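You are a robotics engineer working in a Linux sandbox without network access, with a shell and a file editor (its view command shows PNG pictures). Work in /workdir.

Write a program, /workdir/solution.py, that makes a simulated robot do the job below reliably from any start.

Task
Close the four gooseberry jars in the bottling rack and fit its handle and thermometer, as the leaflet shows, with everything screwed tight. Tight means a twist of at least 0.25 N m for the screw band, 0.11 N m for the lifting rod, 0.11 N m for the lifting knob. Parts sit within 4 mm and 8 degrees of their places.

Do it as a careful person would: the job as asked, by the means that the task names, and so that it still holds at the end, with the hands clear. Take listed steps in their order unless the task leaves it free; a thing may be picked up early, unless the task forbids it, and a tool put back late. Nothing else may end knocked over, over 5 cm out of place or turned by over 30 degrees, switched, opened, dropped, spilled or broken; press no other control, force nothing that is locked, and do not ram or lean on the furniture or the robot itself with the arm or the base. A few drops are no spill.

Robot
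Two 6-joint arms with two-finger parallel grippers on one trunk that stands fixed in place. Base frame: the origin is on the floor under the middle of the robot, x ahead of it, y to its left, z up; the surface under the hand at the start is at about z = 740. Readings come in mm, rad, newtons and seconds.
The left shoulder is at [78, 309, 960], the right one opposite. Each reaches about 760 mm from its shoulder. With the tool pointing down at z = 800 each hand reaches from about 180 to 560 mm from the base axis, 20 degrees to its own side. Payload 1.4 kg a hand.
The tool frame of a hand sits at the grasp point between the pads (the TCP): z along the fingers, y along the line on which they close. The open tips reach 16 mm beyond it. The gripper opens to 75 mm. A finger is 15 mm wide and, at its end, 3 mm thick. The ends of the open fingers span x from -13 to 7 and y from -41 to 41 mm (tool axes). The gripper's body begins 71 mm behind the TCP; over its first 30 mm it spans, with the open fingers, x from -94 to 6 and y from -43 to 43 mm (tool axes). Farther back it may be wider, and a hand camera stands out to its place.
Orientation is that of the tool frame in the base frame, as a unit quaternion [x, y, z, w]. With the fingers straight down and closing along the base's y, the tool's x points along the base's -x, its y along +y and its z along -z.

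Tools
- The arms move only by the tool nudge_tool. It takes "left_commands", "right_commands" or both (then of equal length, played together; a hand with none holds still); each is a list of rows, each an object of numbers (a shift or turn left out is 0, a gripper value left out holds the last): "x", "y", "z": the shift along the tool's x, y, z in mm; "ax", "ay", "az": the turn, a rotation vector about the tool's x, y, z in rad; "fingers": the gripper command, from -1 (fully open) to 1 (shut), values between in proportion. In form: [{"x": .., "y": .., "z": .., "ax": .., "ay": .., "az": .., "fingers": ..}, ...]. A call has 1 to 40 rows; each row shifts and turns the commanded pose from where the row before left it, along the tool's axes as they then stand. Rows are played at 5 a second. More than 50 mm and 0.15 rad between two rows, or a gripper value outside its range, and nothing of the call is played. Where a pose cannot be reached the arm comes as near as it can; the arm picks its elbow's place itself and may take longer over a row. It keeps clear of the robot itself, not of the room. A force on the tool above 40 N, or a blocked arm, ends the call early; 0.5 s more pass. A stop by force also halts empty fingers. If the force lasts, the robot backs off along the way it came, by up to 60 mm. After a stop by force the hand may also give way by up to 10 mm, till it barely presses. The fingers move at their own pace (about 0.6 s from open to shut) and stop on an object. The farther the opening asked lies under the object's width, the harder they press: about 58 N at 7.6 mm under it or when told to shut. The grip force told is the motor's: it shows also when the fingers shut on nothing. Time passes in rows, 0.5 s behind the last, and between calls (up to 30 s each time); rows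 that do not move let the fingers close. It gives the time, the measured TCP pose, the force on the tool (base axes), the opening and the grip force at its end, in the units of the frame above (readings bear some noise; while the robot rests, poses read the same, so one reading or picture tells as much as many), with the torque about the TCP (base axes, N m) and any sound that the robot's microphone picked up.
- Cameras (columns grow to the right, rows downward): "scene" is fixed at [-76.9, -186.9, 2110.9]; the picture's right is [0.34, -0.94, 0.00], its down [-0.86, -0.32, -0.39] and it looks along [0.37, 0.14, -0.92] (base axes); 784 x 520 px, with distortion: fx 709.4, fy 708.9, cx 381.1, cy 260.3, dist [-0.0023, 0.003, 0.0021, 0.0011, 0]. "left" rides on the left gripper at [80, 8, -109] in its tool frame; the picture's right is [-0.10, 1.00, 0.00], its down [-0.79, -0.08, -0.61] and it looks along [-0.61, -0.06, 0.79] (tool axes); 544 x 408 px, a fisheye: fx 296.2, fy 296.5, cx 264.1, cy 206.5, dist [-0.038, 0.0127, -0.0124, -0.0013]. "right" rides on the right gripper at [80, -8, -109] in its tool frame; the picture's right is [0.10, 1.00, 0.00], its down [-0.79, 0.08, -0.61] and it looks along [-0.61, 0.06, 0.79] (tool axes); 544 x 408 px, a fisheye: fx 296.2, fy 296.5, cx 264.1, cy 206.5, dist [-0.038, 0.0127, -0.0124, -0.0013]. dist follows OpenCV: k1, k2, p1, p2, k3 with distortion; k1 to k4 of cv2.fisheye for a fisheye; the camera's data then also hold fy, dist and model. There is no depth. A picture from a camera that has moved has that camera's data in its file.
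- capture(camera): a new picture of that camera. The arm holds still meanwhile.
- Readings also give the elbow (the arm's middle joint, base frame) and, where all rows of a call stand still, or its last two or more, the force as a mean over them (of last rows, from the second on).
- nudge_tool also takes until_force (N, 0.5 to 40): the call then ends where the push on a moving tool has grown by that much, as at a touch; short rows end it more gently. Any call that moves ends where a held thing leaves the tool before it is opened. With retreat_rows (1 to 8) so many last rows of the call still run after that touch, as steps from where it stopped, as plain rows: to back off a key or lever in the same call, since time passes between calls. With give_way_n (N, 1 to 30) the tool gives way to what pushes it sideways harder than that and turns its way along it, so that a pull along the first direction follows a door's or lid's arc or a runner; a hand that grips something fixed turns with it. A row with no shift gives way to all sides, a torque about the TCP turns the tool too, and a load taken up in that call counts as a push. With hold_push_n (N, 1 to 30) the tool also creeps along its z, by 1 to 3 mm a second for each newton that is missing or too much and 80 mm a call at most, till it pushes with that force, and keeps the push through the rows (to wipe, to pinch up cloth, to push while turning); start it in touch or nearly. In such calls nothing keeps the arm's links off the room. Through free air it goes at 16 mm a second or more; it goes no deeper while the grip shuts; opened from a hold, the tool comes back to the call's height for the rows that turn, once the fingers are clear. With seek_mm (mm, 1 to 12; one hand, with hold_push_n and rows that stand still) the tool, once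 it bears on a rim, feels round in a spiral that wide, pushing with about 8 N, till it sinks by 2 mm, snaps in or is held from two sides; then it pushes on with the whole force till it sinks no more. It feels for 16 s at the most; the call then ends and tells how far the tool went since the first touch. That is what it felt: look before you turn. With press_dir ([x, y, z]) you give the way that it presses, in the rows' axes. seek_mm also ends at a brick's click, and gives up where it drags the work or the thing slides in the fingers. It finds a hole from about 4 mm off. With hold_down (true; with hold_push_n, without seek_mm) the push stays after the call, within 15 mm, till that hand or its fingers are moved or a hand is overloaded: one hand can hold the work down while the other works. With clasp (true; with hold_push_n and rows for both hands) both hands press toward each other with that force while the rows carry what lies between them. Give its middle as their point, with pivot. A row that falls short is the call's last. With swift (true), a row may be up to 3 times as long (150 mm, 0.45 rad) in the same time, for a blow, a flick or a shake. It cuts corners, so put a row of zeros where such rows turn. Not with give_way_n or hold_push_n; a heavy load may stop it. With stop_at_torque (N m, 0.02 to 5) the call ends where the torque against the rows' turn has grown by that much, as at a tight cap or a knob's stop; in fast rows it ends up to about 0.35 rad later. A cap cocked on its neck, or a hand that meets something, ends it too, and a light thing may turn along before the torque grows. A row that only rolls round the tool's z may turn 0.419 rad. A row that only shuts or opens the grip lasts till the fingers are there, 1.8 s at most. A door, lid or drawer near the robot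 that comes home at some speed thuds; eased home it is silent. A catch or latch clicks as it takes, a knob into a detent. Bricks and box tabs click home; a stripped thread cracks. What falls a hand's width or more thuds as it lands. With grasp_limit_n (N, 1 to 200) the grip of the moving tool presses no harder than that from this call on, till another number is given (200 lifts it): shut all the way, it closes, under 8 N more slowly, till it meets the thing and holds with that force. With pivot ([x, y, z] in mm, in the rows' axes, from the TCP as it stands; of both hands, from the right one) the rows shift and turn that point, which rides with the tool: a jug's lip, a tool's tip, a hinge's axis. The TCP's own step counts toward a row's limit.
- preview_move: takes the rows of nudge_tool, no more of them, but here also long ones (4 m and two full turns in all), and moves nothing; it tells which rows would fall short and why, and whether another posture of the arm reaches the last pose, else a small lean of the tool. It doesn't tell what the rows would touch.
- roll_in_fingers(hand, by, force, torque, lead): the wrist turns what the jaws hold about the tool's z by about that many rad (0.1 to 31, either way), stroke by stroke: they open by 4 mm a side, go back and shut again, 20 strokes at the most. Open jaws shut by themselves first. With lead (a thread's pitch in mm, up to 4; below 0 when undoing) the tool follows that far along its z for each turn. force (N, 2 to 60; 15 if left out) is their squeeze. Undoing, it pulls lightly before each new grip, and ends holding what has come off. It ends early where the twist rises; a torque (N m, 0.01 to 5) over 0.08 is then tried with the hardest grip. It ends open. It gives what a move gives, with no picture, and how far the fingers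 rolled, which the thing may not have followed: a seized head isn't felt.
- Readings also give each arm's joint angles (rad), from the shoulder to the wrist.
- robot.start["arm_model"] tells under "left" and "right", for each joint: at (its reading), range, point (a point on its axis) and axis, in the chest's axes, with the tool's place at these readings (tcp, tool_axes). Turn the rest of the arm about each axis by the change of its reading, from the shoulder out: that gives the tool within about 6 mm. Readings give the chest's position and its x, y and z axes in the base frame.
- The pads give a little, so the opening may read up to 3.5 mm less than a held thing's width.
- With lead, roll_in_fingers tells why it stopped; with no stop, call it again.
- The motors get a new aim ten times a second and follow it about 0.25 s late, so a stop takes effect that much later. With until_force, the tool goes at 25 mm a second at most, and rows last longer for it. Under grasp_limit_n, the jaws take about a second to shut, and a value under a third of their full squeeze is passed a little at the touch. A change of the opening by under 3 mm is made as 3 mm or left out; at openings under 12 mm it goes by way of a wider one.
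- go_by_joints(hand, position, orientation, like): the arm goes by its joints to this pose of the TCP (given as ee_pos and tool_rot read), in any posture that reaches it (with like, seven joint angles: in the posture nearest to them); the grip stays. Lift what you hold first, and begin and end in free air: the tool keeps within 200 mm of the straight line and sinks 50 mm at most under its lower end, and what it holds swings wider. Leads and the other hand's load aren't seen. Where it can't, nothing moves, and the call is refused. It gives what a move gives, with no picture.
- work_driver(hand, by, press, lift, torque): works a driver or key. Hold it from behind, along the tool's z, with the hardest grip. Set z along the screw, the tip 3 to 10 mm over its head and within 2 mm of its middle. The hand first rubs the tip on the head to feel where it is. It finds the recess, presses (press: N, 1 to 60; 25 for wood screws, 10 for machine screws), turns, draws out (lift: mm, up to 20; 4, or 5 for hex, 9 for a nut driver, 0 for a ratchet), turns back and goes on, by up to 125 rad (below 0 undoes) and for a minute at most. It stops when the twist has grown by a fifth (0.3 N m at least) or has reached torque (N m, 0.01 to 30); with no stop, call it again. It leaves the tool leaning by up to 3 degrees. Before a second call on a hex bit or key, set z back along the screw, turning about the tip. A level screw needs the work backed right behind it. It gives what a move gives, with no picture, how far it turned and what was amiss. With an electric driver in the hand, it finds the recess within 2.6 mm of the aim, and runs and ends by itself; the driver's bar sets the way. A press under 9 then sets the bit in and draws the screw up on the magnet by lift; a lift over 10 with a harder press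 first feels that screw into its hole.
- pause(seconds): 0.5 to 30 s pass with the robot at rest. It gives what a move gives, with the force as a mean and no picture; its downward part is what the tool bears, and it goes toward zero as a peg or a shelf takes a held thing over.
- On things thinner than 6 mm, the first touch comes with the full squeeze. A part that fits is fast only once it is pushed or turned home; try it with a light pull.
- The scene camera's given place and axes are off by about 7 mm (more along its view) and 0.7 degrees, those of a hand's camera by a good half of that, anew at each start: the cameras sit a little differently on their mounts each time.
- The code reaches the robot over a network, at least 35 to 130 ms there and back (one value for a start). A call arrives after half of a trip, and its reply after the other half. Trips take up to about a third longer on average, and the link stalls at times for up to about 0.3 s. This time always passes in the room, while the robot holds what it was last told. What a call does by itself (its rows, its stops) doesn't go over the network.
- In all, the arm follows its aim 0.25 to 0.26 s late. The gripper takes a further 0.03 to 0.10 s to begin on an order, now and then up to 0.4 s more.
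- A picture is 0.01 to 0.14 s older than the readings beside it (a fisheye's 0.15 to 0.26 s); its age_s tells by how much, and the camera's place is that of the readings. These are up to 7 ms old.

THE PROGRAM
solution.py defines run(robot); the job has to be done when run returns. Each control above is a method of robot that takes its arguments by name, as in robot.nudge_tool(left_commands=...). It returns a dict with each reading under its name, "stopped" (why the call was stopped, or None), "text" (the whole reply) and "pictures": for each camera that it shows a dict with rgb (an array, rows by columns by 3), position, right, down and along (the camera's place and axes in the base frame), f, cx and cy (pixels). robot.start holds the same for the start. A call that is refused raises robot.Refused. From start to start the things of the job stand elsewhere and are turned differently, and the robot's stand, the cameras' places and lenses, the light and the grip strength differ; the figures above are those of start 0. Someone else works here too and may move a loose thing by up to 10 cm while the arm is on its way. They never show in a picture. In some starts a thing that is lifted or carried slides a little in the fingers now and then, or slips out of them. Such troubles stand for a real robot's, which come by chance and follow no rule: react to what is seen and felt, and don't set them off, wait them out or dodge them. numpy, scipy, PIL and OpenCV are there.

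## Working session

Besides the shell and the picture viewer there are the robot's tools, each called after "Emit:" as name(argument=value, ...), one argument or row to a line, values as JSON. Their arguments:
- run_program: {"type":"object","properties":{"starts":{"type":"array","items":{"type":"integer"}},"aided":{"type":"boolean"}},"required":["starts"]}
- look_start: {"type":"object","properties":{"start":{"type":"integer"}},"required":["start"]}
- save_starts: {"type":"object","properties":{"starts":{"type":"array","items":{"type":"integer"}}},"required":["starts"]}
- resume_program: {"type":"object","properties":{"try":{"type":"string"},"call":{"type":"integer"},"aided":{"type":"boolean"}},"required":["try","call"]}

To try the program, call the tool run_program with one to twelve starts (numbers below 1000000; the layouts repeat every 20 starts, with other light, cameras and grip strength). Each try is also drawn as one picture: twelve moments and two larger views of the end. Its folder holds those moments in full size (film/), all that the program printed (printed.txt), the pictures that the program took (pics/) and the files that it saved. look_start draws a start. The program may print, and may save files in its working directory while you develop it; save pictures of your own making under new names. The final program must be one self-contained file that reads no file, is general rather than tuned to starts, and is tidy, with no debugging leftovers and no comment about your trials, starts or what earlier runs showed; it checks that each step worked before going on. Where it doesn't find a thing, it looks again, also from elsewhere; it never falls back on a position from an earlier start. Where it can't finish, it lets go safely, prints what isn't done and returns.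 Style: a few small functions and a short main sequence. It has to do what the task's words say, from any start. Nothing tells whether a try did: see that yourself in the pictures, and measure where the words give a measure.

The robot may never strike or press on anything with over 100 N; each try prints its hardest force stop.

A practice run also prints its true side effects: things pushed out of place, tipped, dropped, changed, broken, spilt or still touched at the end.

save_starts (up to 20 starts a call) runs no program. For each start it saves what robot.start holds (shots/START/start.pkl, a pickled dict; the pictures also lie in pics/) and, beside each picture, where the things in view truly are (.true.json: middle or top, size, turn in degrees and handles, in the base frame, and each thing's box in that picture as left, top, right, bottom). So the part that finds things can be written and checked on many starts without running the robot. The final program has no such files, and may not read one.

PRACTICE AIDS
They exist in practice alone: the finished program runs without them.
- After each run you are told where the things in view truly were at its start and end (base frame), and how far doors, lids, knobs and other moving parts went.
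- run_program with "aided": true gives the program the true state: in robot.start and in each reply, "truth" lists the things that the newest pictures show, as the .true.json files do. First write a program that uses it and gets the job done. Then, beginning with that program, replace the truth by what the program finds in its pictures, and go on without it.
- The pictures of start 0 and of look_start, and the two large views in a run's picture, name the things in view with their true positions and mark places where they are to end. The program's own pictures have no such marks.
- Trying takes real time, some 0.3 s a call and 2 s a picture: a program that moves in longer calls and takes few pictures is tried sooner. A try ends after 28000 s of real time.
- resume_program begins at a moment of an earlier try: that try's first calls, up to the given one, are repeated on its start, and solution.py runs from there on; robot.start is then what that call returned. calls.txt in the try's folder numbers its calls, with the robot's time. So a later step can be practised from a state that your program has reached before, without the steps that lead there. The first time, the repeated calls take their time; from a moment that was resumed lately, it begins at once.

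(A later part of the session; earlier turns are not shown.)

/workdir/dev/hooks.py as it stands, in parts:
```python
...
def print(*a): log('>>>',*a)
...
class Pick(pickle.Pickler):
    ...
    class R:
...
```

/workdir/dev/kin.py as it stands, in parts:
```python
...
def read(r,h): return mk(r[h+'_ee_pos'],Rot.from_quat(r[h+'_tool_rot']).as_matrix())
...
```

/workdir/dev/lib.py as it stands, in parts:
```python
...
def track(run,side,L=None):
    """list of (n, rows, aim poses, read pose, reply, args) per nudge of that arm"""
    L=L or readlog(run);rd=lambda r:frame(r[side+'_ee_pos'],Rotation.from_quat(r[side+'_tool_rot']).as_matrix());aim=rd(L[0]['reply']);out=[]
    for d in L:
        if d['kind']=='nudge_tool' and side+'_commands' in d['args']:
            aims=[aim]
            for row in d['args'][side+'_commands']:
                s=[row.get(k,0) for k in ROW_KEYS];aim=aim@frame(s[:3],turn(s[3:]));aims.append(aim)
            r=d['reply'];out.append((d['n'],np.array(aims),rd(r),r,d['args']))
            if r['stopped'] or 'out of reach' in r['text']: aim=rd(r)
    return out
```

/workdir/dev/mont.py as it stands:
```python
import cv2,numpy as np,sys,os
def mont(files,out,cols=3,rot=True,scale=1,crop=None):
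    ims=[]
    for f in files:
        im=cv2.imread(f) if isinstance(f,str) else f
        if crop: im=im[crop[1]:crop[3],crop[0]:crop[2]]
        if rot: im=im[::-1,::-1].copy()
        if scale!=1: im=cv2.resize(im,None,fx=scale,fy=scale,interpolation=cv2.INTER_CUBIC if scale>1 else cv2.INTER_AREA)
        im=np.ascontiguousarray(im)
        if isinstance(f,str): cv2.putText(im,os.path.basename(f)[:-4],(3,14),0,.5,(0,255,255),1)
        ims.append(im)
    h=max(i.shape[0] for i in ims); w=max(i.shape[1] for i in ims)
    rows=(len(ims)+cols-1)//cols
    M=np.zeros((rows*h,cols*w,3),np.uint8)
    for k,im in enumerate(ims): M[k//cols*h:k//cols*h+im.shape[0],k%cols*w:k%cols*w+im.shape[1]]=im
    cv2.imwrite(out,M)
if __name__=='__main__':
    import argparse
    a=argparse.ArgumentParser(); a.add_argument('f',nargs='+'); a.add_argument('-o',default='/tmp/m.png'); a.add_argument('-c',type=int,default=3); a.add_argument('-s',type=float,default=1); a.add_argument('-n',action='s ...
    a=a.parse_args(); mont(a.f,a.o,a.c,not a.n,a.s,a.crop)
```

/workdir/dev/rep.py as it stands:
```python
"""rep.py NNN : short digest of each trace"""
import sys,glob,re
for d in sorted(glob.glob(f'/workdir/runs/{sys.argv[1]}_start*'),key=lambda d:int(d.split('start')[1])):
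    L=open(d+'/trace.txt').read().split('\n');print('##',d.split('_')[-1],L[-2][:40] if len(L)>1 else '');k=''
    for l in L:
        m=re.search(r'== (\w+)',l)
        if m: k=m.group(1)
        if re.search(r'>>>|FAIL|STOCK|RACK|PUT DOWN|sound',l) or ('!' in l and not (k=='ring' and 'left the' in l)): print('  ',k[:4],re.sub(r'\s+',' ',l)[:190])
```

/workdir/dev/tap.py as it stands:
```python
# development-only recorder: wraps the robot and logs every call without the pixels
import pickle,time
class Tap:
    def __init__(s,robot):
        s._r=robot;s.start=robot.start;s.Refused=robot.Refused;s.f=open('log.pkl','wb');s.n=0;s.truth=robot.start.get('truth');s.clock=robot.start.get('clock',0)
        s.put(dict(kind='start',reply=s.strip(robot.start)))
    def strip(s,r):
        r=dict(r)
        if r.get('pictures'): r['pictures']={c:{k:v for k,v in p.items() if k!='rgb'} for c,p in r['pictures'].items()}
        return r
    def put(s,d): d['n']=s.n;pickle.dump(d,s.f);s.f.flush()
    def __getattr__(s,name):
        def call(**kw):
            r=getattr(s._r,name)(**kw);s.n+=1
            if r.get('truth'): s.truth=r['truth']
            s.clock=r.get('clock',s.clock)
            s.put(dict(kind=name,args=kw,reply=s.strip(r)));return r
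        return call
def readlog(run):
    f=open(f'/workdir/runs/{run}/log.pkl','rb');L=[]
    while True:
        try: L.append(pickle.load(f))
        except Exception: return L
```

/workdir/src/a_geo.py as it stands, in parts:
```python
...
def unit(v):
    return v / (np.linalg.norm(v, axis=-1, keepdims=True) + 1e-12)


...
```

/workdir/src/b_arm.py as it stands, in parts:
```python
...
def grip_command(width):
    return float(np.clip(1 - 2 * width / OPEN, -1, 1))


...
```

Emit:
run_program(
  starts=[0,2,3,6,7,9,12,15],
  aided=true,
)

```text
start 0: the program ran to its end; ended at 827 s after 527 calls; force stops 0; side effects: none; picture: runs/049_start0/film.png
truly, at the start (base frame, mm): bottling rack middle [437.0, -76.0, 765.0], turned -94.0 degrees; gooseberry jar middle [324.0, -470.0, 776.0], turned 68.0 degrees; rubber ring middle [285.0, 85.0, 764.0], turned -90.0 degrees; glass lid middle [255.0, 27.0, 752.0], turned 80.0 degrees; gooseberry jar middle [611.0, -277.0, 776.0], turned 149.0 degrees; rubber ring middle [360.0, 85.0, 764.0], turned -90.0 degrees; glass lid middle [360.0, 160.0, 761.0], turned -90.0 degrees; gooseberry jar middle [527.0, -476.0, 776.0], turned 65.0 degrees; rubber ring middle [435.0, 85.0, 764.0], turned -90.0 degrees; glass lid middle [435.0, 160.0, 761.0], turned -90.0 degrees; gooseberry jar middle [249.0, -190.0, 776.0], turned -98.0 degrees; rubber ring middle [510.0, 85.0, 764.0], turned -90.0 degrees; glass lid middle [380.0, 293.0, 752.0], turned -110.0 degrees; bottling thermometer middle [510.0, 235.0, 821.0], turned -90.0 degrees; screw band middle [257.0, -346.0, 760.0], turned -45.0 degrees; screw band middle [360.0, -383.0, 760.0], turned -90.0 degrees
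truly, at the end (base frame, mm): bottling rack middle [437.0, -76.0, 765.0], turned -94.0 degrees; gooseberry jar middle [482.0, -126.0, 784.0], turned 146.0 degrees; rubber ring middle [485.0, -123.0, 821.0], turned -93.0 degrees; glass lid middle [240.0, 18.0, 752.0], turned 128.0 degrees; gooseberry jar middle [393.0, -26.0, 784.0], turned -154.0 degrees; rubber ring middle [490.0, -30.0, 821.0], turned -136.0 degrees; glass lid middle [340.0, 146.0, 761.0], turned -93.0 degrees; gooseberry jar middle [488.0, -32.0, 784.0], turned 146.0 degrees; rubber ring middle [388.0, -122.0, 821.0], turned -155.0 degrees; glass lid middle [417.0, 145.0, 761.0], turned -95.0 degrees; gooseberry jar middle [388.0, -120.0, 784.0], turned -153.0 degrees; rubber ring middle [500.0, 106.0, 752.0], turned -19.0 degrees; glass lid middle [371.0, 283.0, 752.0], turned -130.0 degrees; bottling thermometer middle [492.0, 217.0, 822.0], turned -91.0 degrees; screw band middle [257.0, -346.0, 760.0], turned -45.0 degrees; screw band middle [360.0, -383.0, 760.0], turned -90.0 degrees

start 2: the program ran to its end; ended at 2596 s after 1471 calls; force stops 0; side effects: none; picture: runs/049_start2/film.png
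truly, at the start (base frame, mm): bottling rack middle [492.0, -180.0, 765.0], turned -99.0 degrees; gooseberry jar middle [388.0, -350.0, 786.0], turned -111.0 degrees; rubber ring middle [385.0, -15.0, 764.0], turned -90.0 degrees; glass lid middle [512.0, 145.0, 761.0], turned 94.0 degrees; gooseberry jar middle [370.0, -576.0, 776.0], turned -171.0 degrees; rubber ring middle [460.0, -15.0, 764.0], turned -90.0 degrees; glass lid middle [460.0, 60.0, 761.0], turned -90.0 degrees; gooseberry jar middle [594.0, -266.0, 766.0], turned -89.0 degrees; rubber ring middle [535.0, -15.0, 764.0], turned -90.0 degrees; glass lid middle [535.0, 60.0, 761.0], turned -90.0 degrees; gooseberry jar middle [569.0, -549.0, 776.0], turned 118.0 degrees; rubber ring middle [610.0, -15.0, 764.0], turned -90.0 degrees; glass lid middle [532.0, 222.0, 751.0], turned 162.0 degrees; bottling thermometer middle [610.0, 135.0, 821.0], turned -90.0 degrees; screw band middle [385.0, -480.0, 760.0], turned -87.0 degrees; screw band middle [465.0, -476.0, 760.0], turned -87.0 degrees
truly, at the end (base frame, mm): bottling rack middle [492.0, -180.0, 765.0], turned -99.0 degrees; gooseberry jar middle [531.0, -234.0, 784.0], turned -161.0 degrees; rubber ring middle [532.0, -235.0, 820.0], turned -147.0 degrees; glass lid middle [512.0, 144.0, 761.0], turned 95.0 degrees; gooseberry jar middle [545.0, -142.0, 784.0], turned -98.0 degrees; rubber ring middle [546.0, -142.0, 820.0], turned 41.0 degrees; glass lid middle [532.0, -235.0, 824.0], turned -151.0 degrees; gooseberry jar middle [599.0, -262.0, 766.0], turned -80.0 degrees; rubber ring middle [440.0, -221.0, 820.0], turned -67.0 degrees; glass lid middle [546.0, -142.0, 824.0], turned 79.0 degrees; gooseberry jar middle [439.0, -220.0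, 784.0], turned 140.0 degrees; rubber ring middle [611.0, -15.0, 764.0], turned -90.0 degrees; glass lid middle [440.0, -221.0, 824.0], turned 99.0 degrees; bottling thermometer middle [566.0, -192.0, 819.0], turned -121.0 degrees; screw band middle [545.0, -142.0, 817.0], turned 82.0 degrees; screw band middle [439.0, -220.0, 817.0], turned 107.0 degrees

start 3: the program ran to its end; ended at 2166 s after 1298 calls; force stops 0; side effects: none; picture: runs/049_start3/film.png
truly, at the start (base frame, mm): bottling rack middle [470.0, -125.0, 765.0], turned -92.0 degrees; gooseberry jar middle [302.0, -300.0, 786.0], turned 66.0 degrees; rubber ring middle [335.0, 35.0, 764.0], turned -90.0 degrees; glass lid middle [598.0, 103.0, 761.0], turned 141.0 degrees; gooseberry jar middle [310.0, -195.0, 776.0], turned -134.0 degrees; rubber ring middle [410.0, 35.0, 764.0], turned -90.0 degrees; glass lid middle [410.0, 110.0, 761.0], turned -90.0 degrees; gooseberry jar middle [299.0, -416.0, 786.0], turned -8.0 degrees; rubber ring middle [485.0, 35.0, 764.0], turned -90.0 degrees; glass lid middle [485.0, 110.0, 761.0], turned -90.0 degrees; gooseberry jar middle [316.0, -523.0, 776.0], turned -48.0 degrees; rubber ring middle [560.0, 35.0, 764.0], turned -90.0 degrees; glass lid middle [548.0, 244.0, 754.0], turned -95.0 degrees; bottling thermometer middle [560.0, 185.0, 821.0], turned -90.0 degrees; screw band middle [389.0, -355.0, 760.0], turned -147.0 degrees; screw band middle [410.0, -433.0, 760.0], turned -90.0 degrees
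truly, at the end (base frame, mm): bottling rack middle [469.0, -125.0, 765.0], turned -93.0 degrees; gooseberry jar middle [513.0, -174.0, 784.0], turned 146.0 degrees; rubber ring middle [519.0, -79.0, 820.0], turned -113.0 degrees; glass lid middle [420.0, -172.0, 824.0], turned 108.0 degrees; gooseberry jar middle [420.0, -171.0, 784.0], turned -151.0 degrees; glass lid middle [515.0, -174.0, 824.0], turned -116.0 degrees; gooseberry jar middle [425.0, -77.0, 784.0], turned 28.0 degrees; rubber ring middle [420.0, -171.0, 820.0], turned -144.0 degrees; glass lid middle [518.0, -79.0, 824.0], turned -117.0 degrees; gooseberry jar middle [518.0, -80.0, 784.0], turned 24.0 degrees; rubber ring middle [426.0, -77.0, 820.0], turned -123.0 degrees; glass lid middle [424.0, -78.0, 824.0], turned 153.0 degrees; bottling thermometer middle [546.0, -129.0, 819.0], turned -115.0 degrees; screw band middle [420.0, -171.0, 817.0], turned 57.0 degrees; screw band middle [513.0, -174.0, 817.0], turned 112.0 degrees; screw band middle [425.0, -77.0, 817.0], turned 125.0 degrees

start 6: the program ran to its end; ended at 1726 s after 1046 calls; force stops 0; side effects: none; picture: runs/049_start6/film.png
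truly, at the start (base frame, mm): bottling rack middle [476.0, 139.0, 765.0], turned -97.0 degrees; gooseberry jar middle [304.0, 224.0, 776.0], turned -103.0 degrees; rubber ring middle [335.0, 335.0, 764.0], turned -90.0 degrees; glass lid middle [350.0, 477.0, 761.0], turned 23.0 degrees; gooseberry jar middle [380.0, -225.0, 776.0], turned -105.0 degrees; rubber ring middle [410.0, 335.0, 764.0], turned -90.0 degrees; glass lid middle [410.0, 410.0, 761.0], turned -90.0 degrees; gooseberry jar middle [514.0, -20.0, 786.0], turned -34.0 degrees; rubber ring middle [485.0, 335.0, 764.0], turned -90.0 degrees; glass lid middle [485.0, 410.0, 761.0], turned -90.0 degrees; gooseberry jar middle [580.0, -223.0, 776.0], turned -125.0 degrees; rubber ring middle [560.0, 335.0, 764.0], turned -90.0 degrees; glass lid middle [489.0, 525.0, 761.0], turned 140.0 degrees; bottling thermometer middle [560.0, 485.0, 821.0], turned -90.0 degrees; screw band middle [330.0, -133.0, 760.0], turned -90.0 degrees; screw band middle [410.0, -133.0, 760.0], turned -90.0 degrees
truly, at the end (base frame, mm): bottling rack middle [476.0, 139.0, 765.0], turned -97.0 degrees; gooseberry jar middle [517.0, 88.0, 784.0], turned -155.0 degrees; glass lid middle [435.0, 191.0, 824.0], turned -167.0 degrees; gooseberry jar middle [435.0, 191.0, 784.0], turned -100.0 degrees; rubber ring middle [425.0, 97.0, 820.0], turned -122.0 degrees; glass lid middle [528.0, 181.0, 824.0], turned -117.0 degrees; gooseberry jar middle [528.0, 181.0, 784.0], turned -38.0 degrees; rubber ring middle [518.0, 88.0, 820.0], turned -172.0 degrees; glass lid middle [518.0, 87.0, 824.0], turned 107.0 degrees; gooseberry jar middle [424.0, 97.0, 784.0], turned -98.0 degrees; rubber ring middle [527.0, 181.0, 820.0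], turned -104.0 degrees; glass lid middle [425.0, 97.0, 824.0], turned 49.0 degrees; bottling thermometer middle [552.0, 131.0, 819.0], turned -134.0 degrees; screw band middle [528.0, 181.0, 817.0], turned 109.0 degrees; screw band middle [517.0, 88.0, 817.0], turned 52.0 degrees; screw band middle [424.0, 97.0, 817.0], turned -68.0 degrees

start 7: the program ran to its end; ended at 2039 s after 1214 calls; force stops 0; side effects: none; picture: runs/049_start7/film.png
truly, at the start (base frame, mm): bottling rack middle [509.0, 61.0, 765.0], turned -86.0 degrees; gooseberry jar middle [380.0, -137.0, 786.0], turned -82.0 degrees; rubber ring middle [385.0, 235.0, 764.0], turned -90.0 degrees; glass lid middle [652.0, 317.0, 761.0], turned -133.0 degrees; gooseberry jar middle [510.0, -36.0, 773.0], turned -1.0 degrees; rubber ring middle [460.0, 235.0, 764.0], turned -90.0 degrees; glass lid middle [460.0, 310.0, 761.0], turned -90.0 degrees; gooseberry jar middle [716.0, -142.0, 776.0], turned 46.0 degrees; rubber ring middle [535.0, 235.0, 764.0], turned -90.0 degrees; glass lid middle [535.0, 310.0, 761.0], turned -90.0 degrees; gooseberry jar middle [620.0, -137.0, 786.0], turned -90.0 degrees; rubber ring middle [610.0, 235.0, 764.0], turned -90.0 degrees; glass lid middle [671.0, 459.0, 751.0], turned 66.0 degrees; bottling thermometer middle [610.0, 385.0, 821.0], turned -90.0 degrees; screw band middle [359.0, -11.0, 750.0], turned 42.0 degrees; screw band middle [460.0, -233.0, 760.0], turned -90.0 degrees
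truly, at the end (base frame, mm): bottling rack middle [508.0, 61.0, 765.0], turned -86.0 degrees; gooseberry jar middle [552.0, 112.0, 784.0], turned -87.0 degrees; rubber ring middle [458.0, 105.0, 820.0], turned -124.0 degrees; glass lid middle [465.0, 12.0, 824.0], turned -173.0 degrees; gooseberry jar middle [559.0, 18.0, 784.0], turned 154.0 degrees; rubber ring middle [465.0, 12.0, 820.0], turned -117.0 degrees; glass lid middle [553.0, 113.0, 824.0], turned -127.0 degrees; gooseberry jar middle [458.0, 105.0, 784.0], turned 33.0 degrees; glass lid middle [560.0, 18.0, 824.0], turned -127.0 degrees; gooseberry jar middle [465.0, 12.0, 784.0], turned -25.0 degrees; rubber ring middle [560.0, 17.0, 820.0], turned -164.0 degrees; glass lid middle [457.0, 105.0, 824.0], turned 25.0 degrees; bottling thermometer middle [583.0, 67.0, 819.0], turned -124.0 degrees; screw band middle [559.0, 18.0, 817.0], turned -126.0 degrees; screw band middle [465.0, 12.0, 817.0], turned 107.0 degrees; screw band middle [458.0, 105.0, 817.0], turned 122.0 degrees

start 9: the program ran to its end; ended at 2149 s after 1326 calls; force stops 0; side effects: none; picture: runs/049_start9/film.png
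truly, at the start (base frame, mm): bottling rack middle [440.0, 59.0, 765.0], turned -103.0 degrees; gooseberry jar middle [494.0, -106.0, 786.0], turned 134.0 degrees; rubber ring middle [335.0, 235.0, 764.0], turned -90.0 degrees; glass lid middle [313.0, 443.0, 755.0], turned -100.0 degrees; gooseberry jar middle [605.0, -59.0, 776.0], turned -102.0 degrees; rubber ring middle [410.0, 235.0, 764.0], turned -90.0 degrees; glass lid middle [410.0, 310.0, 761.0], turned -90.0 degrees; gooseberry jar middle [624.0, -149.0, 782.0], turned -136.0 degrees; rubber ring middle [485.0, 235.0, 764.0], turned -90.0 degrees; glass lid middle [485.0, 310.0, 761.0], turned -90.0 degrees; gooseberry jar middle [499.0, -314.0, 780.0], turned 121.0 degrees; rubber ring middle [560.0, 235.0, 764.0], turned -90.0 degrees; glass lid middle [544.0, 481.0, 751.0], turned 104.0 degrees; bottling thermometer middle [560.0, 385.0, 821.0], turned -90.0 degrees; screw band middle [315.0, -247.0, 760.0], turned 148.0 degrees; screw band middle [410.0, -233.0, 760.0], turned -90.0 degrees
truly, at the end (base frame, mm): bottling rack middle [440.0, 59.0, 765.0], turned -103.0 degrees; gooseberry jar middle [497.0, 96.0, 784.0], turned 137.0 degrees; rubber ring middle [382.0, 24.0, 820.0], turned 148.0 degrees; glass lid middle [496.0, 97.0, 824.0], turned 165.0 degrees; gooseberry jar middle [404.0, 115.0, 784.0], turned -105.0 degrees; rubber ring middle [496.0, 97.0, 820.0], turned -108.0 degrees; glass lid middle [383.0, 24.0, 824.0], turned 170.0 degrees; gooseberry jar middle [383.0, 23.0, 784.0], turned -103.0 degrees; rubber ring middle [475.0, 4.0, 820.0], turned -128.0 degrees; glass lid middle [474.0, 3.0, 824.0], turned -127.0 degrees; gooseberry jar middle [474.0, 3.0, 784.0],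 turned -163.0 degrees; glass lid middle [404.0, 116.0, 824.0], turned 42.0 degrees; bottling thermometer middle [515.0, 43.0, 819.0], turned -121.0 degrees; screw band middle [383.0, 23.0, 817.0], turned -107.0 degrees; screw band middle [404.0, 115.0, 817.0], turned 103.0 degrees; screw band middle [474.0, 3.0, 817.0], turned 102.0 degrees

start 12: the program ran to its end; ended at 2033 s after 1133 calls; force stops 0; side effects: none; picture: runs/049_start12/film.png
truly, at the start (base frame, mm): bottling rack middle [424.0, -96.0, 765.0], turned -89.0 degrees; gooseberry jar middle [249.0, -369.0, 786.0], turned 12.0 degrees; rubber ring middle [282.0, 134.0, 764.0], turned -94.0 degrees; glass lid middle [275.0, 256.0, 761.0], turned 145.0 degrees; gooseberry jar middle [247.0, -203.0, 781.0], turned 97.0 degrees; rubber ring middle [357.0, 129.0, 764.0], turned -94.0 degrees; glass lid middle [362.0, 204.0, 761.0], turned -94.0 degrees; gooseberry jar middle [326.0, -276.0, 786.0], turned 9.0 degrees; rubber ring middle [432.0, 124.0, 764.0], turned -94.0 degrees; glass lid middle [437.0, 199.0, 761.0], turned -94.0 degrees; gooseberry jar middle [571.0, -312.0, 782.0], turned 2.0 degrees; rubber ring middle [507.0, 119.0, 764.0], turned -94.0 degrees; glass lid middle [438.0, 293.0, 761.0], turned 151.0 degrees; bottling thermometer middle [517.0, 268.0, 821.0], turned -94.0 degrees; screw band middle [272.0, -129.0, 750.0], turned 27.0 degrees; screw band middle [354.0, -377.0, 760.0], turned -93.0 degrees
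truly, at the end (base frame, mm): bottling rack middle [424.0, -95.0, 765.0], turned -89.0 degrees; gooseberry jar middle [378.0, -144.0, 784.0], turned 32.0 degrees; rubber ring middle [473.0, -142.0, 820.0], turned -133.0 degrees; glass lid middle [473.0, -142.0, 824.0], turned 105.0 degrees; gooseberry jar middle [472.0, -48.0, 784.0], turned 30.0 degrees; rubber ring middle [472.0, -49.0, 820.0], turned -50.0 degrees; glass lid middle [378.0, -143.0, 824.0], turned -153.0 degrees; gooseberry jar middle [472.0, -142.0, 784.0], turned 29.0 degrees; rubber ring middle [379.0, -144.0, 820.0], turned -154.0 degrees; glass lid middle [473.0, -48.0, 824.0], turned -130.0 degrees; gooseberry jar middle [377.0, -50.0, 784.0], turned 90.0 degrees; rubber ring middle [378.0, -49.0, 820.0], turned -107.0 degrees; glass lid middle [378.0, -49.0, 824.0], turned 53.0 degrees; bottling thermometer middle [500.0, -94.0, 819.0], turned -129.0 degrees; screw band middle [377.0, -50.0, 817.0], turned -174.0 degrees; screw band middle [378.0, -144.0, 817.0], turned 126.0 degrees

start 15: the program ran to its end; ended at 2793 s after 1855 calls; force stops 1, the hardest at 47 N; side effects: bottling board l tipped; bottling board l on the floor; picture: runs/049_start15/film.png
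truly, at the start (base frame, mm): bottling rack middle [519.0, 62.0, 765.0], turned -101.0 degrees; gooseberry jar middle [451.0, -124.0, 786.0], turned -41.0 degrees; rubber ring middle [384.0, 254.0, 764.0], turned -87.0 degrees; glass lid middle [394.0, 378.0, 761.0], turned -4.0 degrees; gooseberry jar middle [558.0, -155.0, 786.0], turned 107.0 degrees; rubber ring middle [459.0, 258.0, 764.0], turned -87.0 degrees; glass lid middle [455.0, 333.0, 761.0], turned -87.0 degrees; gooseberry jar middle [646.0, -73.0, 783.0], turned 177.0 degrees; rubber ring middle [534.0, 262.0, 764.0], turned -87.0 degrees; glass lid middle [530.0, 337.0, 761.0], turned -87.0 degrees; gooseberry jar middle [549.0, -314.0, 776.0], turned 133.0 degrees; rubber ring middle [609.0, 265.0, 764.0], turned -87.0 degrees; glass lid middle [662.0, 363.0, 752.0], turned -76.0 degrees; bottling thermometer middle [602.0, 415.0, 821.0], turned -87.0 degrees; screw band middle [360.0, -308.0, 756.0], turned 165.0 degrees; screw band middle [463.0, -239.0, 760.0], turned -86.0 degrees
truly, at the end (base frame, mm): bottling rack middle [520.0, 62.0, 765.0], turned -101.0 degrees; gooseberry jar middle [575.0, 99.0, 784.0], turned 19.0 degrees; glass lid middle [482.0, 118.0, 824.0], turned -55.0 degrees; gooseberry jar middle [465.0, 24.0, 784.0], turned 136.0 degrees; rubber ring middle [557.0, 6.0, 820.0], turned -111.0 degrees; glass lid middle [559.0, 6.0, 824.0], turned -132.0 degrees; gooseberry jar middle [483.0, 117.0, 784.0], turned -162.0 degrees; rubber ring middle [465.0, 25.0, 820.0], turned -100.0 degrees; glass lid middle [576.0, 100.0, 824.0], turned -130.0 degrees; gooseberry jar middle [558.0, 6.0, 784.0], turned -161.0 degrees; rubber ring middle [482.0, 118.0, 820.0], turned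 65.0 degrees; glass lid middle [464.0, 25.0, 824.0], turned -156.0 degrees; bottling thermometer middle [595.0, 48.0, 819.0], turned -142.0 degrees; screw band middle [575.0, 99.0, 817.0], turned 62.0 degrees; screw band middle [558.0, 6.0, 817.0], turned 92.0 degrees; screw band middle [465.0, 24.0, 817.0], turned 104.0 degrees
```

```bash
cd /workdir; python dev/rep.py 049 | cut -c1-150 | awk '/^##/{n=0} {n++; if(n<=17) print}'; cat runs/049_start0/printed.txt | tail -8
```

```text
## start0  527   827 end cpu 208
   ring  330 539 inspect FAIL ring [474.4 117.9 752. ] [0.01, array([487. , 107.5, 771. ]), 26] 
   ring  330 539 >>> Trying again: the ring is not where it was.
   ring  363 576 STOCK rin(509,82,0)
   ring  386 611 inspect FAIL ring [476. 116.2 752. ] [-0.0, array([488.3, 103. , 774.1]), 28] 
   ring  386 611 >>> Trying again: the ring is not where it was.
   ring  419 649 STOCK rin(503,76,30)
   ring  450 706 >>> Trying again: the fingers did not get the ring.
   ring  469 737 >>> Trying again: the fingers did not get the ring.
   ring  487 759 >>> Trying again: the fingers did not get the ring.
   ring  506 791 >>> Trying again: the fingers did not get the ring.
   ring  507 793 ! right None [] ["right hand out of reach, approached as far as the arm can: row 1 (row 1: the arm can't take that pose from this pos
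   ring  507 793 inspect FAIL ring [486.3 58.2 766.7] [0.38, array([483.5, 56.1, 762.3]), 6] truth[485.0, 63.0, 764.0]762.0 y-17.0 t180
   ring  507 793 >>> Trying again: the right hand was stopped on its way.
   ring  527 827 inspect FAIL ring [499.3 108.7 752. ] [0.39, array([485.9, 58.4, 761. ]), 0] truth[500.0, 106.0, 752.0]750.0 y-19.0 t180
   ring  527 827 >>> Trying again: the left hand cannot reach [ 495. 102. 1035.].
   ring  527 827 FAILED a ring could not be fitted
## start2 1471  2596 end cpu 208
   jar  165 330 >>> Trying again: the fingers did not get the jar.
   jar  182 361 >>> Trying again: the fingers did not get the jar.
   jar  186 368 inspect FAIL jar [ 592.3 -279. 764.7] [0.09, array([ 602.3, -250.3, 756.7]), 80] truth[599.0, -262.0, 766.0]740.0 y-80.0 t90
   jar  186 368 >>> Trying again: the jar is not where it was.
   jar  219 408 STOCK jar(587,-269,0)
   jar  223 423 inspect FAIL jar [ 586.6 -268.7 769.6] [0.09, array([ 587.8, -248.7, 767.3]), 82] truth[599.0, -262.0, 766.0]740.0 y-80.0 t90
   jar  223 423 >>> Trying again: the jar is not where it was.
   jar  256 463 STOCK jar(596,-261,80)
   jar  260 479 inspect FAIL jar [ 596.2 -261.4 766.5] [0.09, array([ 613.1, -285. , 751.2]), 80] truth[599.0, -262.0, 766.0]740.0 y-80.0 t90
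   jar  260 479 >>> Trying again: the jar is not where it was.
   jar  293 519 STOCK jar(597,-265,85)
   jar  297 535 inspect FAIL jar [ 596.8 -264.7 766.3] [0.1, array([ 609.3, -285.8, 755.7]), 87] truth[599.0, -262.0, 766.0]740.0 y-80.0 t90
   jar  297 535 >>> Trying again: the jar is not where it was.
   jar  331 577 STOCK jar(597,-264,85)
   jar  335 592 inspect FAIL jar [ 597. -264.2 766.4] [0.1, array([ 608.6, -284.3, 755.3]), 87] truth[599.0, -262.0, 766.0]740.0 y-80.0 t90
   jar  335 592 >>> Trying again: the jar is not where it was.
## start3 1298  2166 end cpu 181
   ring  190 345 inspect FAIL ring [446.9 73.1 752. ] [-0.02, array([433.6, 77.5, 762.1]), 0] 
   ring  190 345 >>> Trying again: the ring is not where it was.
   ring  223 384 STOCK rin(417,46,0) lid(490,119,0) lid(415,117,0) lid(602,115,0) the(562,195,0) rod(413,192,0) kno(463,183,0)
   ring  271 490 inspect FAIL ring [335.3 36.9 763.8] [0.03, array([341.4, 42.8, 740.1]), 0] 
   ring  271 490 >>> Trying again: the ring is not where it was.
   ring  304 529 STOCK rin(365,71,0) rin(515,76,0) rin(589,77,0) lid(513,150,0) lid(438,148,0) lid(570,284,0) lid(625,147,0) the(586,226,0) rod(436,22
   band  638 1058 inspect FAIL band [ 571.4 -431.5 764.3] [-0.06, array([ 578.2, -439.8, 740. ]), 0] 
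   band  638 1058 >>> Trying again: the band is not where it was.
   band  671 1095 STOCK ban(531,-355,0)
   band  803 1286 >>> Trying again: the band does not go in.
   band  811 1297 PUT DOWN band [ 459.1 -339.5 766.6] lean 0
   knob 1297 2162 >>> All done.
## start6 1046  1726 end cpu 141
   band  781 1234 ! right None [] ['right hand out of reach, approached as far as the arm can: row 1 (row 1: the arm is stretched; short by 9.0 mm and
   band  781 1234 >>> Trying again: the right hand was stopped on its way.
   band  786 1246 RACK found [-0. 0.6 0.1][-0. 0. -0.2] [np.float64(0.79), np.float64(0.28), np.float64(0.59), np.float64(0.79)]
   knob  999 1637 >>> Trying again: the knob is no longer under the hand.
   knob 1005 1653 >>> Trying again: the knob is no longer under the hand.
   knob 1009 1661 >>> Trying again: no hand can take the knob.
   knob 1013 1668 >>> Trying again: no hand can take the knob.
   knob 1017 1674 >>> Trying again: no hand can take the knob.
   knob 1021 1681 >>> Trying again: no hand can take the knob.
   knob 1025 1687 >>> Trying again: no hand can take the knob.
   knob 1029 1694 >>> Trying again: no hand can take the knob.
   knob 1033 1700 >>> Trying again: no hand can take the knob.
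   knob 1037 1707 >>> Trying again: no hand can take the knob.
   knob 1041 1714 >>> Trying again: no hand can take the knob.
   knob 1045 1720 >>> Trying again: no hand can take the knob.
   knob 1045 1720 FAILED a knob could not be fitted
## start7 1214  2038 end cpu 134
   jar  89 226 PUT DOWN jar [358.9 78.8 778.7] lean 0
   jar  137 290 RACK found [-0.3 -0.5 -0. ][-0. 0. 0.1] [np.float64(0.78), np.float64(0.7), np.float64(0.17), np.float64(0.64)]
   jar  203 381 >>> Trying again: the right hand cannot reach [ 705. -151. 794.].
   ring  251 456 >>> Trying again: the ring is no longer under the hand.
   lid  518 821 >>> Trying again: the lid does not go in.
   lid  526 833 PUT DOWN lid [420.3 320.9 764.8] lean 0
   lid  546 866 RACK found [0.4 0.1 0.1][ 0. -0. 0.1] [np.float64(0.93), np.float64(0.34), np.float64(0.34), np.float64(0.65)]
   ther  934 1487 >>> Trying again: the thermometer does not seem to sit right.
   ther  938 1493 RACK found [ 0.2 1. -0.1][-0. 0. -0.1] [np.float64(0.82), np.float64(0.27), np.float64(0.43), np.float64(0.68)]
   knob 1213 2034 >>> All done.
## start9 1326  2149 end cpu 157
   jar  111 234 RACK found [ 1.4 -0.9 0.1][0. 0. 0.] [np.float64(0.52), np.float64(0.27), np.float64(0.91), np.float64(0.54)]
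   ring  199 360 >>> Trying again: the ring is no longer under the hand.
   ring  217 384 >>> Trying again: the fingers did not get the ring.
   ring  236 415 >>> Trying again: the left hand was stopped on its way.
   ring  240 420 RACK found [-1.4 0.9 -0. ][-0. -0. 0.2] [np.float64(0.96), np.float64(0.37), np.float64(0.26), np.float64(0.85)]
   ring  244 428 inspect FAIL ring [501.4 61.3 754.2] [-0.01, array([489.3, 75.4, 762. ]), 0] 
   ring  244 428 >>> Trying again: the ring is not where it was.
   ring  276 464 STOCK rin(227,-266,0) the(557,393,0)
   ring  411 656 inspect FAIL ring [ 226.6 -265.6 742. ] [-0.02, array([ 227.8, -250.5, 740. ]), 0] 
   ring  411 656 >>> Trying again: the ring is not where it was.
   ring  444 693 STOCK rin(561,104,0)
   lid  552 852 >>> Trying again: the left hand cannot reach [ 542. 472. 1069.].
   lid  556 860 >>> Trying again: the left hand cannot reach [542. 480. 794.].
   lid  560 868 >>> Trying again: the left hand cannot reach [ 542. 475. 1069.].
   lid  564 876 >>> Trying again: the left hand cannot reach [541. 480. 795.].
   lid  568 883 >>> Trying again: the left hand cannot reach [ 542. 474. 1069.].
## start12 1133  2033 end cpu 183
   jar  95 206 inspect FAIL jar [ 246.7 -199.6 770.2] [0.03, array([ 265.7, -199.8, 771.7]), 16] 
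   jar  95 206 >>> Trying again: the jar is not where it was.
   jar  128 244 STOCK jar(292,-194,0)
   knob  975 1709 PUT DOWN knob [280.1 463.7 761.1] lean 105
   knob  981 1719 >>> Trying again: the knob is no longer under the hand.
   knob  985 1725 inspect FAIL knob [276.2 452.8 760.2] [0.06, array([272.2, 451.1, 739.9]), 0] 
   knob  985 1725 >>> Trying again: the knob is not where it was.
   knob 1132 2028 >>> All done.
## start15 1855  2793 end cpu 246
   jar  153 287 inspect FAIL jar [649.1 -74.2 774.3] [0.11, array([642. , -79.2, 748.1]), 16] truth[646.0, -73.0, 783.0]734.0 y177.0 t25
   jar  153 287 >>> Trying again: the jar is not where it was.
   jar  187 328 STOCK jar(649,-71,0)
   ring  244 419 inspect FAIL ring [399.2 304.4 752. ] [-0.02, array([413.1, 289.6, 762. ]), 0] 
   ring  244 419 >>> Trying again: the ring is not where it was.
   ring  276 455 STOCK rin(383,262,30)
   ring  297 493 inspect FAIL ring [473.4 208.4 752. ] [-0.01, array([465.6, 193.2, 749.9]), 0] 
   ring  297 493 >>> Trying again: the ring is not where it was.
   ring  329 529 STOCK rin(458,257,0)
   ring  392 620 inspect FAIL ring [496.3 298.2 752. ] [0.02, array([510.8, 284.4, 774.2]), 27] 
   ring  392 620 >>> Trying again: the ring is not where it was.
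   ring  425 658 STOCK rin(529,274,31)
   ring  447 694 inspect FAIL ring [571.3 303.3 752. ] [0.01, array([585.4, 289.8, 769.6]), 24] 
   ring  447 694 >>> Trying again: the ring is not where it was.
   ring  479 731 STOCK rin(605,272,31)
   ring  598 903 >>> Trying again: the fingers did not get the ring.
```

```bash
cd /workdir && cat > dev/hops.py <<'EOF'
from lib import *
import re
for run in sorted(glob.glob(f'/workdir/runs/{sys.argv[1]}_start*')):
    run=run.split('/')[-1];L=readlog(run);TR=open(f'/workdir/runs/{run}/trace.txt').read().split('\n')
    calls=[d for d in L if d['kind'] in('nudge_tool','capture')]
    for i,d in enumerate(calls):
        if d['kind']!='nudge_tool': continue
        side='left' if 'left_commands' in d['args'] else 'right';rows=d['args'][side+'_commands']
        if abs(rows[0].get('fingers',9)-grip_command(41.2))>1e-4: continue
        g=d['reply'];h=calls[i+1]['reply'];P=lambda r:np.array(r[side+'_ee_pos']);R=Rotation.from_quat(g[side+'_tool_rot']).as_matrix()
        pre=[c['reply'].get('truth') for c in calls[:i] if c['reply'].get('truth') and c['kind']=='capture'][-1]
        post=[c['reply'].get('truth') for c in calls[i:] if c['reply'].get('truth') and c['kind']=='capture'][:2]
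        r0=min([t for t in pre if 'ring' in t['name']] or [dict(centre=[0,0,0])],key=lambda t:np.hypot(*(np.array(t['centre'])-P(g))[:2]))['centre']
        hr=calls[i+1]['args'][side+'_commands'];way=R@np.sum([[r[k] for k in 'xyz'] for r in hr],0)
        r1=min([t for p in post for t in p if 'ring' in t['name']] or [dict(centre=[0,0,0],tilt=0)],key=lambda t:np.hypot(*(np.array(t['centre'])-r0-way*.4)[:2]))
        at=[l for l in TR if re.match(r'\s*\d+ +\d+   at',l) and int(l.split()[0])==d['n']-1]
        print(run[9:],d['n'],side[0],f"p{np.degrees(np.arccos(-R[2,2])):.0f} ax{np.degrees(np.arcsin(abs(R[:,1]@unit(way*[1,1,0])))):.0f}",'w',g[side+'_gripper_width'],g[side+'_grasp_force'],'>',h[side+'_gripper_width'],h[side+'_grasp_force'],'rows',len(hr),'S' if h['stopped'] else '-',(P(h)-P(g)).round(),'way',way[:2].round(),'ring',np.array(r1['centre'])-r0,r1['tilt'],re.sub(r'\s+',' ',at[0].split('[')[1]) if at else '')
EOF
dev/py hops.py 049 | sed 's/\. / /g;s/\.\]/]/g;s/  */ /g'
```

```text
0 179 r p8 ax3 w 42.7 10.9 > 40.9 0.8 rows 3 S [12 43 18] way [14 51] ring [ 14 45 -12] 0 0.1 -0.3 -0.2]
0 226 r p18 ax33 w 42.6 9.2 > 41.0 0.1 rows 3 S [33 36 11] way [38 37] ring [ 32 33 -12] 0 0.4 0.4 1.8]
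0 274 l p3 ax3 w 42.7 9.6 > 41.1 0.2 rows 3 S [-2 4 17] way [-40 37] ring [-31 35 -12] 0 -0.1 0.1 -1.3]
0 321 l p7 ax1 w 42.7 9.2 > 41.0 0.0 rows 3 S [-25 29 17] way [-36 40] ring [-3 0 2] 6 0.3 0.1 0.2]
0 377 l p11 ax1 w 43.1 12.6 > 41.0 0.1 rows 3 S [-38 37 4] way [-40 40] ring [-5 -5 -3] 148 -0.5 0.1 -1.8]
0 430 l p11 ax31 w 43.0 11.5 > 43.0 11.3 rows 3 - [-28 -24 -1] way [-36 -35] ring [-26 -24 2] 143 0.1 -0.1 -0.3]
0 522 l p7 ax3 w 43.6 14.9 > 41.1 0.6 rows 3 S [13 43 14] way [13 52] ring [-485 -63 -764] 0 0.4 0 -1.4]
12 216 l p2 ax3 w 42.8 19.6 > 41.6 0.0 rows 3 S [32 34 13] way [36 38] ring [ 32 34 -12] 0 -0.3 0.7 -0.3]
12 260 l p5 ax2 w 42.6 14.3 > 40.0 0.1 rows 3 S [ 13 -46 15] way [ 14 -52] ring [ 13 -50 -14] 23 -0.7 0.4 -0.1]
12 307 r p22 ax4 w 42.9 19.3 > 42.2 0.1 rows 3 S [-33 -35 8] way [-37 -37] ring [-31 -34 -12] 0 0.2 0.5 -1.2]
12 352 l p7 ax1 w 42.9 15.3 > 40.0 0.1 rows 3 S [-33 33 9] way [-37 37] ring [-31 34 -12] 0 -0.6 -0.4 0 ]
15 235 l p5 ax4 w 42.7 10.6 > 40.9 0.1 rows 3 S [13 48 14] way [14 54] ring [-1 9 -1] 32 0.8 0.2 -0.2]
15 288 l p11 ax4 w 42.8 11.1 > 40.9 0.0 rows 3 S [ 12 -47 16] way [ 15 -53] ring [-1 0 0] 0 0.5 0.6 -0.2]
15 341 l p1 ax6 w 43.2 18.0 > 40.3 0.5 rows 3 S [ 33 -35 15] way [ 38 -41] ring [ 37 -36 -12] 0 -0.4 0.1 -0.3]
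15 383 l p7 ax36 w 42.8 11.9 > 40.9 0.1 rows 3 S [-36 39 8] way [-38 41] ring [-6 12 -1] 32 0.9 0.1 -0.5]
15 438 l p22 ax35 w 42.8 11.7 > 40.9 0.0 rows 3 S [-32 36 12] way [-38 41] ring [-3 8 -1] 32 0.8 -0.3 0.3]
15 492 l p10 ax0 w 42.7 10.9 > 40.9 0.0 rows 3 S [ 8 44 13] way [10 50] ring [ 3 29 -5] 18 -0.8 0.4 -0.6]
15 534 l p2 ax4 w 43.0 15.9 > 40.3 0.0 rows 3 S [ 13 -49 12] way [ 14 -51] ring [ 11 -45 -7] 25 -1.1 -0.5 -0 ]
15 576 l p17 ax6 w 42.7 10.2 > 42.7 9.7 rows 3 - [-28 26 2] way [-36 37] ring [-28 23 0] 33 -0.2 0.9 -0.4]
2 535 r p5 ax3 w 42.8 10.3 > 41.0 0.3 rows 3 S [14 50 3] way [14 52] ring [ 13 50 -12] 0 0.1 0.1 1.5]
2 579 l p25 ax0 w 42.8 9.8 > 41.0 0.2 rows 3 S [ 35 -35 11] way [ 38 -38] ring [ 33 -34 -12] 0 -0.3 0.3 -0.8]
2 623 r p21 ax9 w 42.8 10.0 > 41.0 0.9 rows 3 S [-30 -38 8] way [-33 -41] ring [-32 -41 -12] 0 -0.2 -1 0.4]
3 181 r p24 ax25 w 42.6 10.3 > 42.6 9.3 rows 3 S [10 7 11] way [41 36] ring [7 9 2] 15 0.1 0.5 1 ]
3 235 l p4 ax29 w 43.6 12.2 > 43.6 12.6 rows 3 - [25 32 -0] way [38 35] ring [23 31 0] 14 0.6 -0.4 -0.2]
3 316 r p14 ax1 w 42.6 9.8 > 40.9 0.1 rows 3 S [32 34 14] way [37 36] ring [ 32 34 -12] 0 0.1 0.3 0.8]
3 358 l p10 ax28 w 42.6 8.5 > 40.9 0.3 rows 3 S [-47 10 10] way [-51 14] ring [-52 13 -2] 27 -0.2 0.2 0.6]
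3 403 l p38 ax3 w 42.9 9.5 > 40.9 0.8 rows 3 S [-15 47 4] way [-14 50] ring [-16 50 -12] 0 -0 -0.2 -0.2]
6 188 l p5 ax0 w 42.6 9.5 > 41.2 0.6 rows 3 S [-13 -48 11] way [-15 -53] ring [-12 -49 -14] 23 0.7 0.5 0.4]
6 230 l p5 ax2 w 42.6 12.1 > 40.9 0.0 rows 3 S [-35 37 4] way [-37 40] ring [-37 34 -12] 0 -0.3 -0.6 -0.9]
6 272 l p1 ax1 w 42.6 10.4 > 41.2 1.0 rows 3 S [ 34 -32 16] way [ 36 -37] ring [ 36 -37 -12] 0 -0.7 0 -0.1]
6 316 l p5 ax1 w 42.6 9.2 > 41.2 0.3 rows 3 S [33 32 12] way [39 40] ring [ 36 37 -12] 0 0.1 -0.2 1.7]
7 240 l p24 ax3 w 42.7 9.3 > 40.9 0.3 rows 4 S [-6 16 15] way [-13 55] ring [-7 21 -2] 29 -0.5 -0.6 0.6]
7 290 l p4 ax2 w 42.7 9.6 > 40.9 0.8 rows 3 S [-18 -49 5] way [-14 -50] ring [-18 -49 -14] 23 -0.2 0 0.1]
7 333 l p6 ax3 w 42.7 9.7 > 40.9 1.7 rows 3 S [ 32 -33 15] way [ 37 -38] ring [ 31 -35 -12] 0 -0.3 -0.5 -1 ]
7 374 l p7 ax1 w 42.7 9.8 > 40.9 0.5 rows 3 S [33 36 14] way [39 40] ring [ 34 35 -12] 0 -0.2 -0.5 -0.6]
9 188 l p6 ax2 w 42.7 8.7 > 41.0 0.1 rows 4 S [-9 26 16] way [-15 54] ring [-8 24 -2] 28 -0.4 0.1 -0.8]
9 291 l p10 ax31 w 42.5 15.1 > 39.6 0.1 rows 3 S [-32 32 8] way [-40 37] ring [-27 32 -12] 0 -1.1 0.3 -0.2]
9 332 l p1 ax2 w 42.7 9.0 > 41.0 0.8 rows 3 S [34 35 15] way [39 40] ring [ 35 38 -12] 0 -0.2 0.7 0.3]
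9 373 l p4 ax3 w 42.7 9.0 > 41.0 0.0 rows 3 S [32 35 14] way [40 39] ring [ 31 28 -12] 0 -0.1 -0 0.6]
```

```bash
cd /workdir && cat > /tmp/a.py <<'EOF'
from lib import *
for run in sorted(glob.glob('/workdir/runs/0[0-4]*')):
    run=run.split('/')[-1]
    if int(run[:3])>40: continue
    try: L=readlog(run)
    except Exception: continue
    T=None;out=[];cmd={};lim=200
    for d in L:
        r=d.get('reply') or {}
        if r.get('truth'): T=r['truth']
        if d['kind']!='nudge_tool' or not T: continue
        lim=d['args'].get('grasp_limit_n',lim)
        for s in('left','right'):
            if s+'_commands' not in d['args']: continue
            for row in d['args'][s+'_commands']:
                if 'fingers' in row: cmd[s]=(1-row['fingers'])*37.5
            p=np.array(r[s+'_ee_pos'])
            near=[t for t in T if 'ring' in t['name'] and np.hypot(*(np.array(t['centre'])-p)[:2])<13 and p[2]-t['centre'][2]<60]
            if near and cmd.get(s,75)<44 and not 4<r[s+'_gripper_width']<12: out.append(f"{d['n']}:c{cmd[s]:.0f}L{lim:.0f} w{r[s+'_gripper_width']} g{r[s+'_grasp_force']} z{p[2]:.0f}/{near[0]['centre'][2]:.0f}")
    if out: print(run,' | '.join(out[:14]))
EOF
dev/py /tmp/a.py | cut -c1-620
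```

```text
Traceback (most recent call last):
  File "/tmp/a.py", line 9, in <module>
    r=d.get('reply') or {}
      ^^^^^
AttributeError: 'list' object has no attribute 'get'
```

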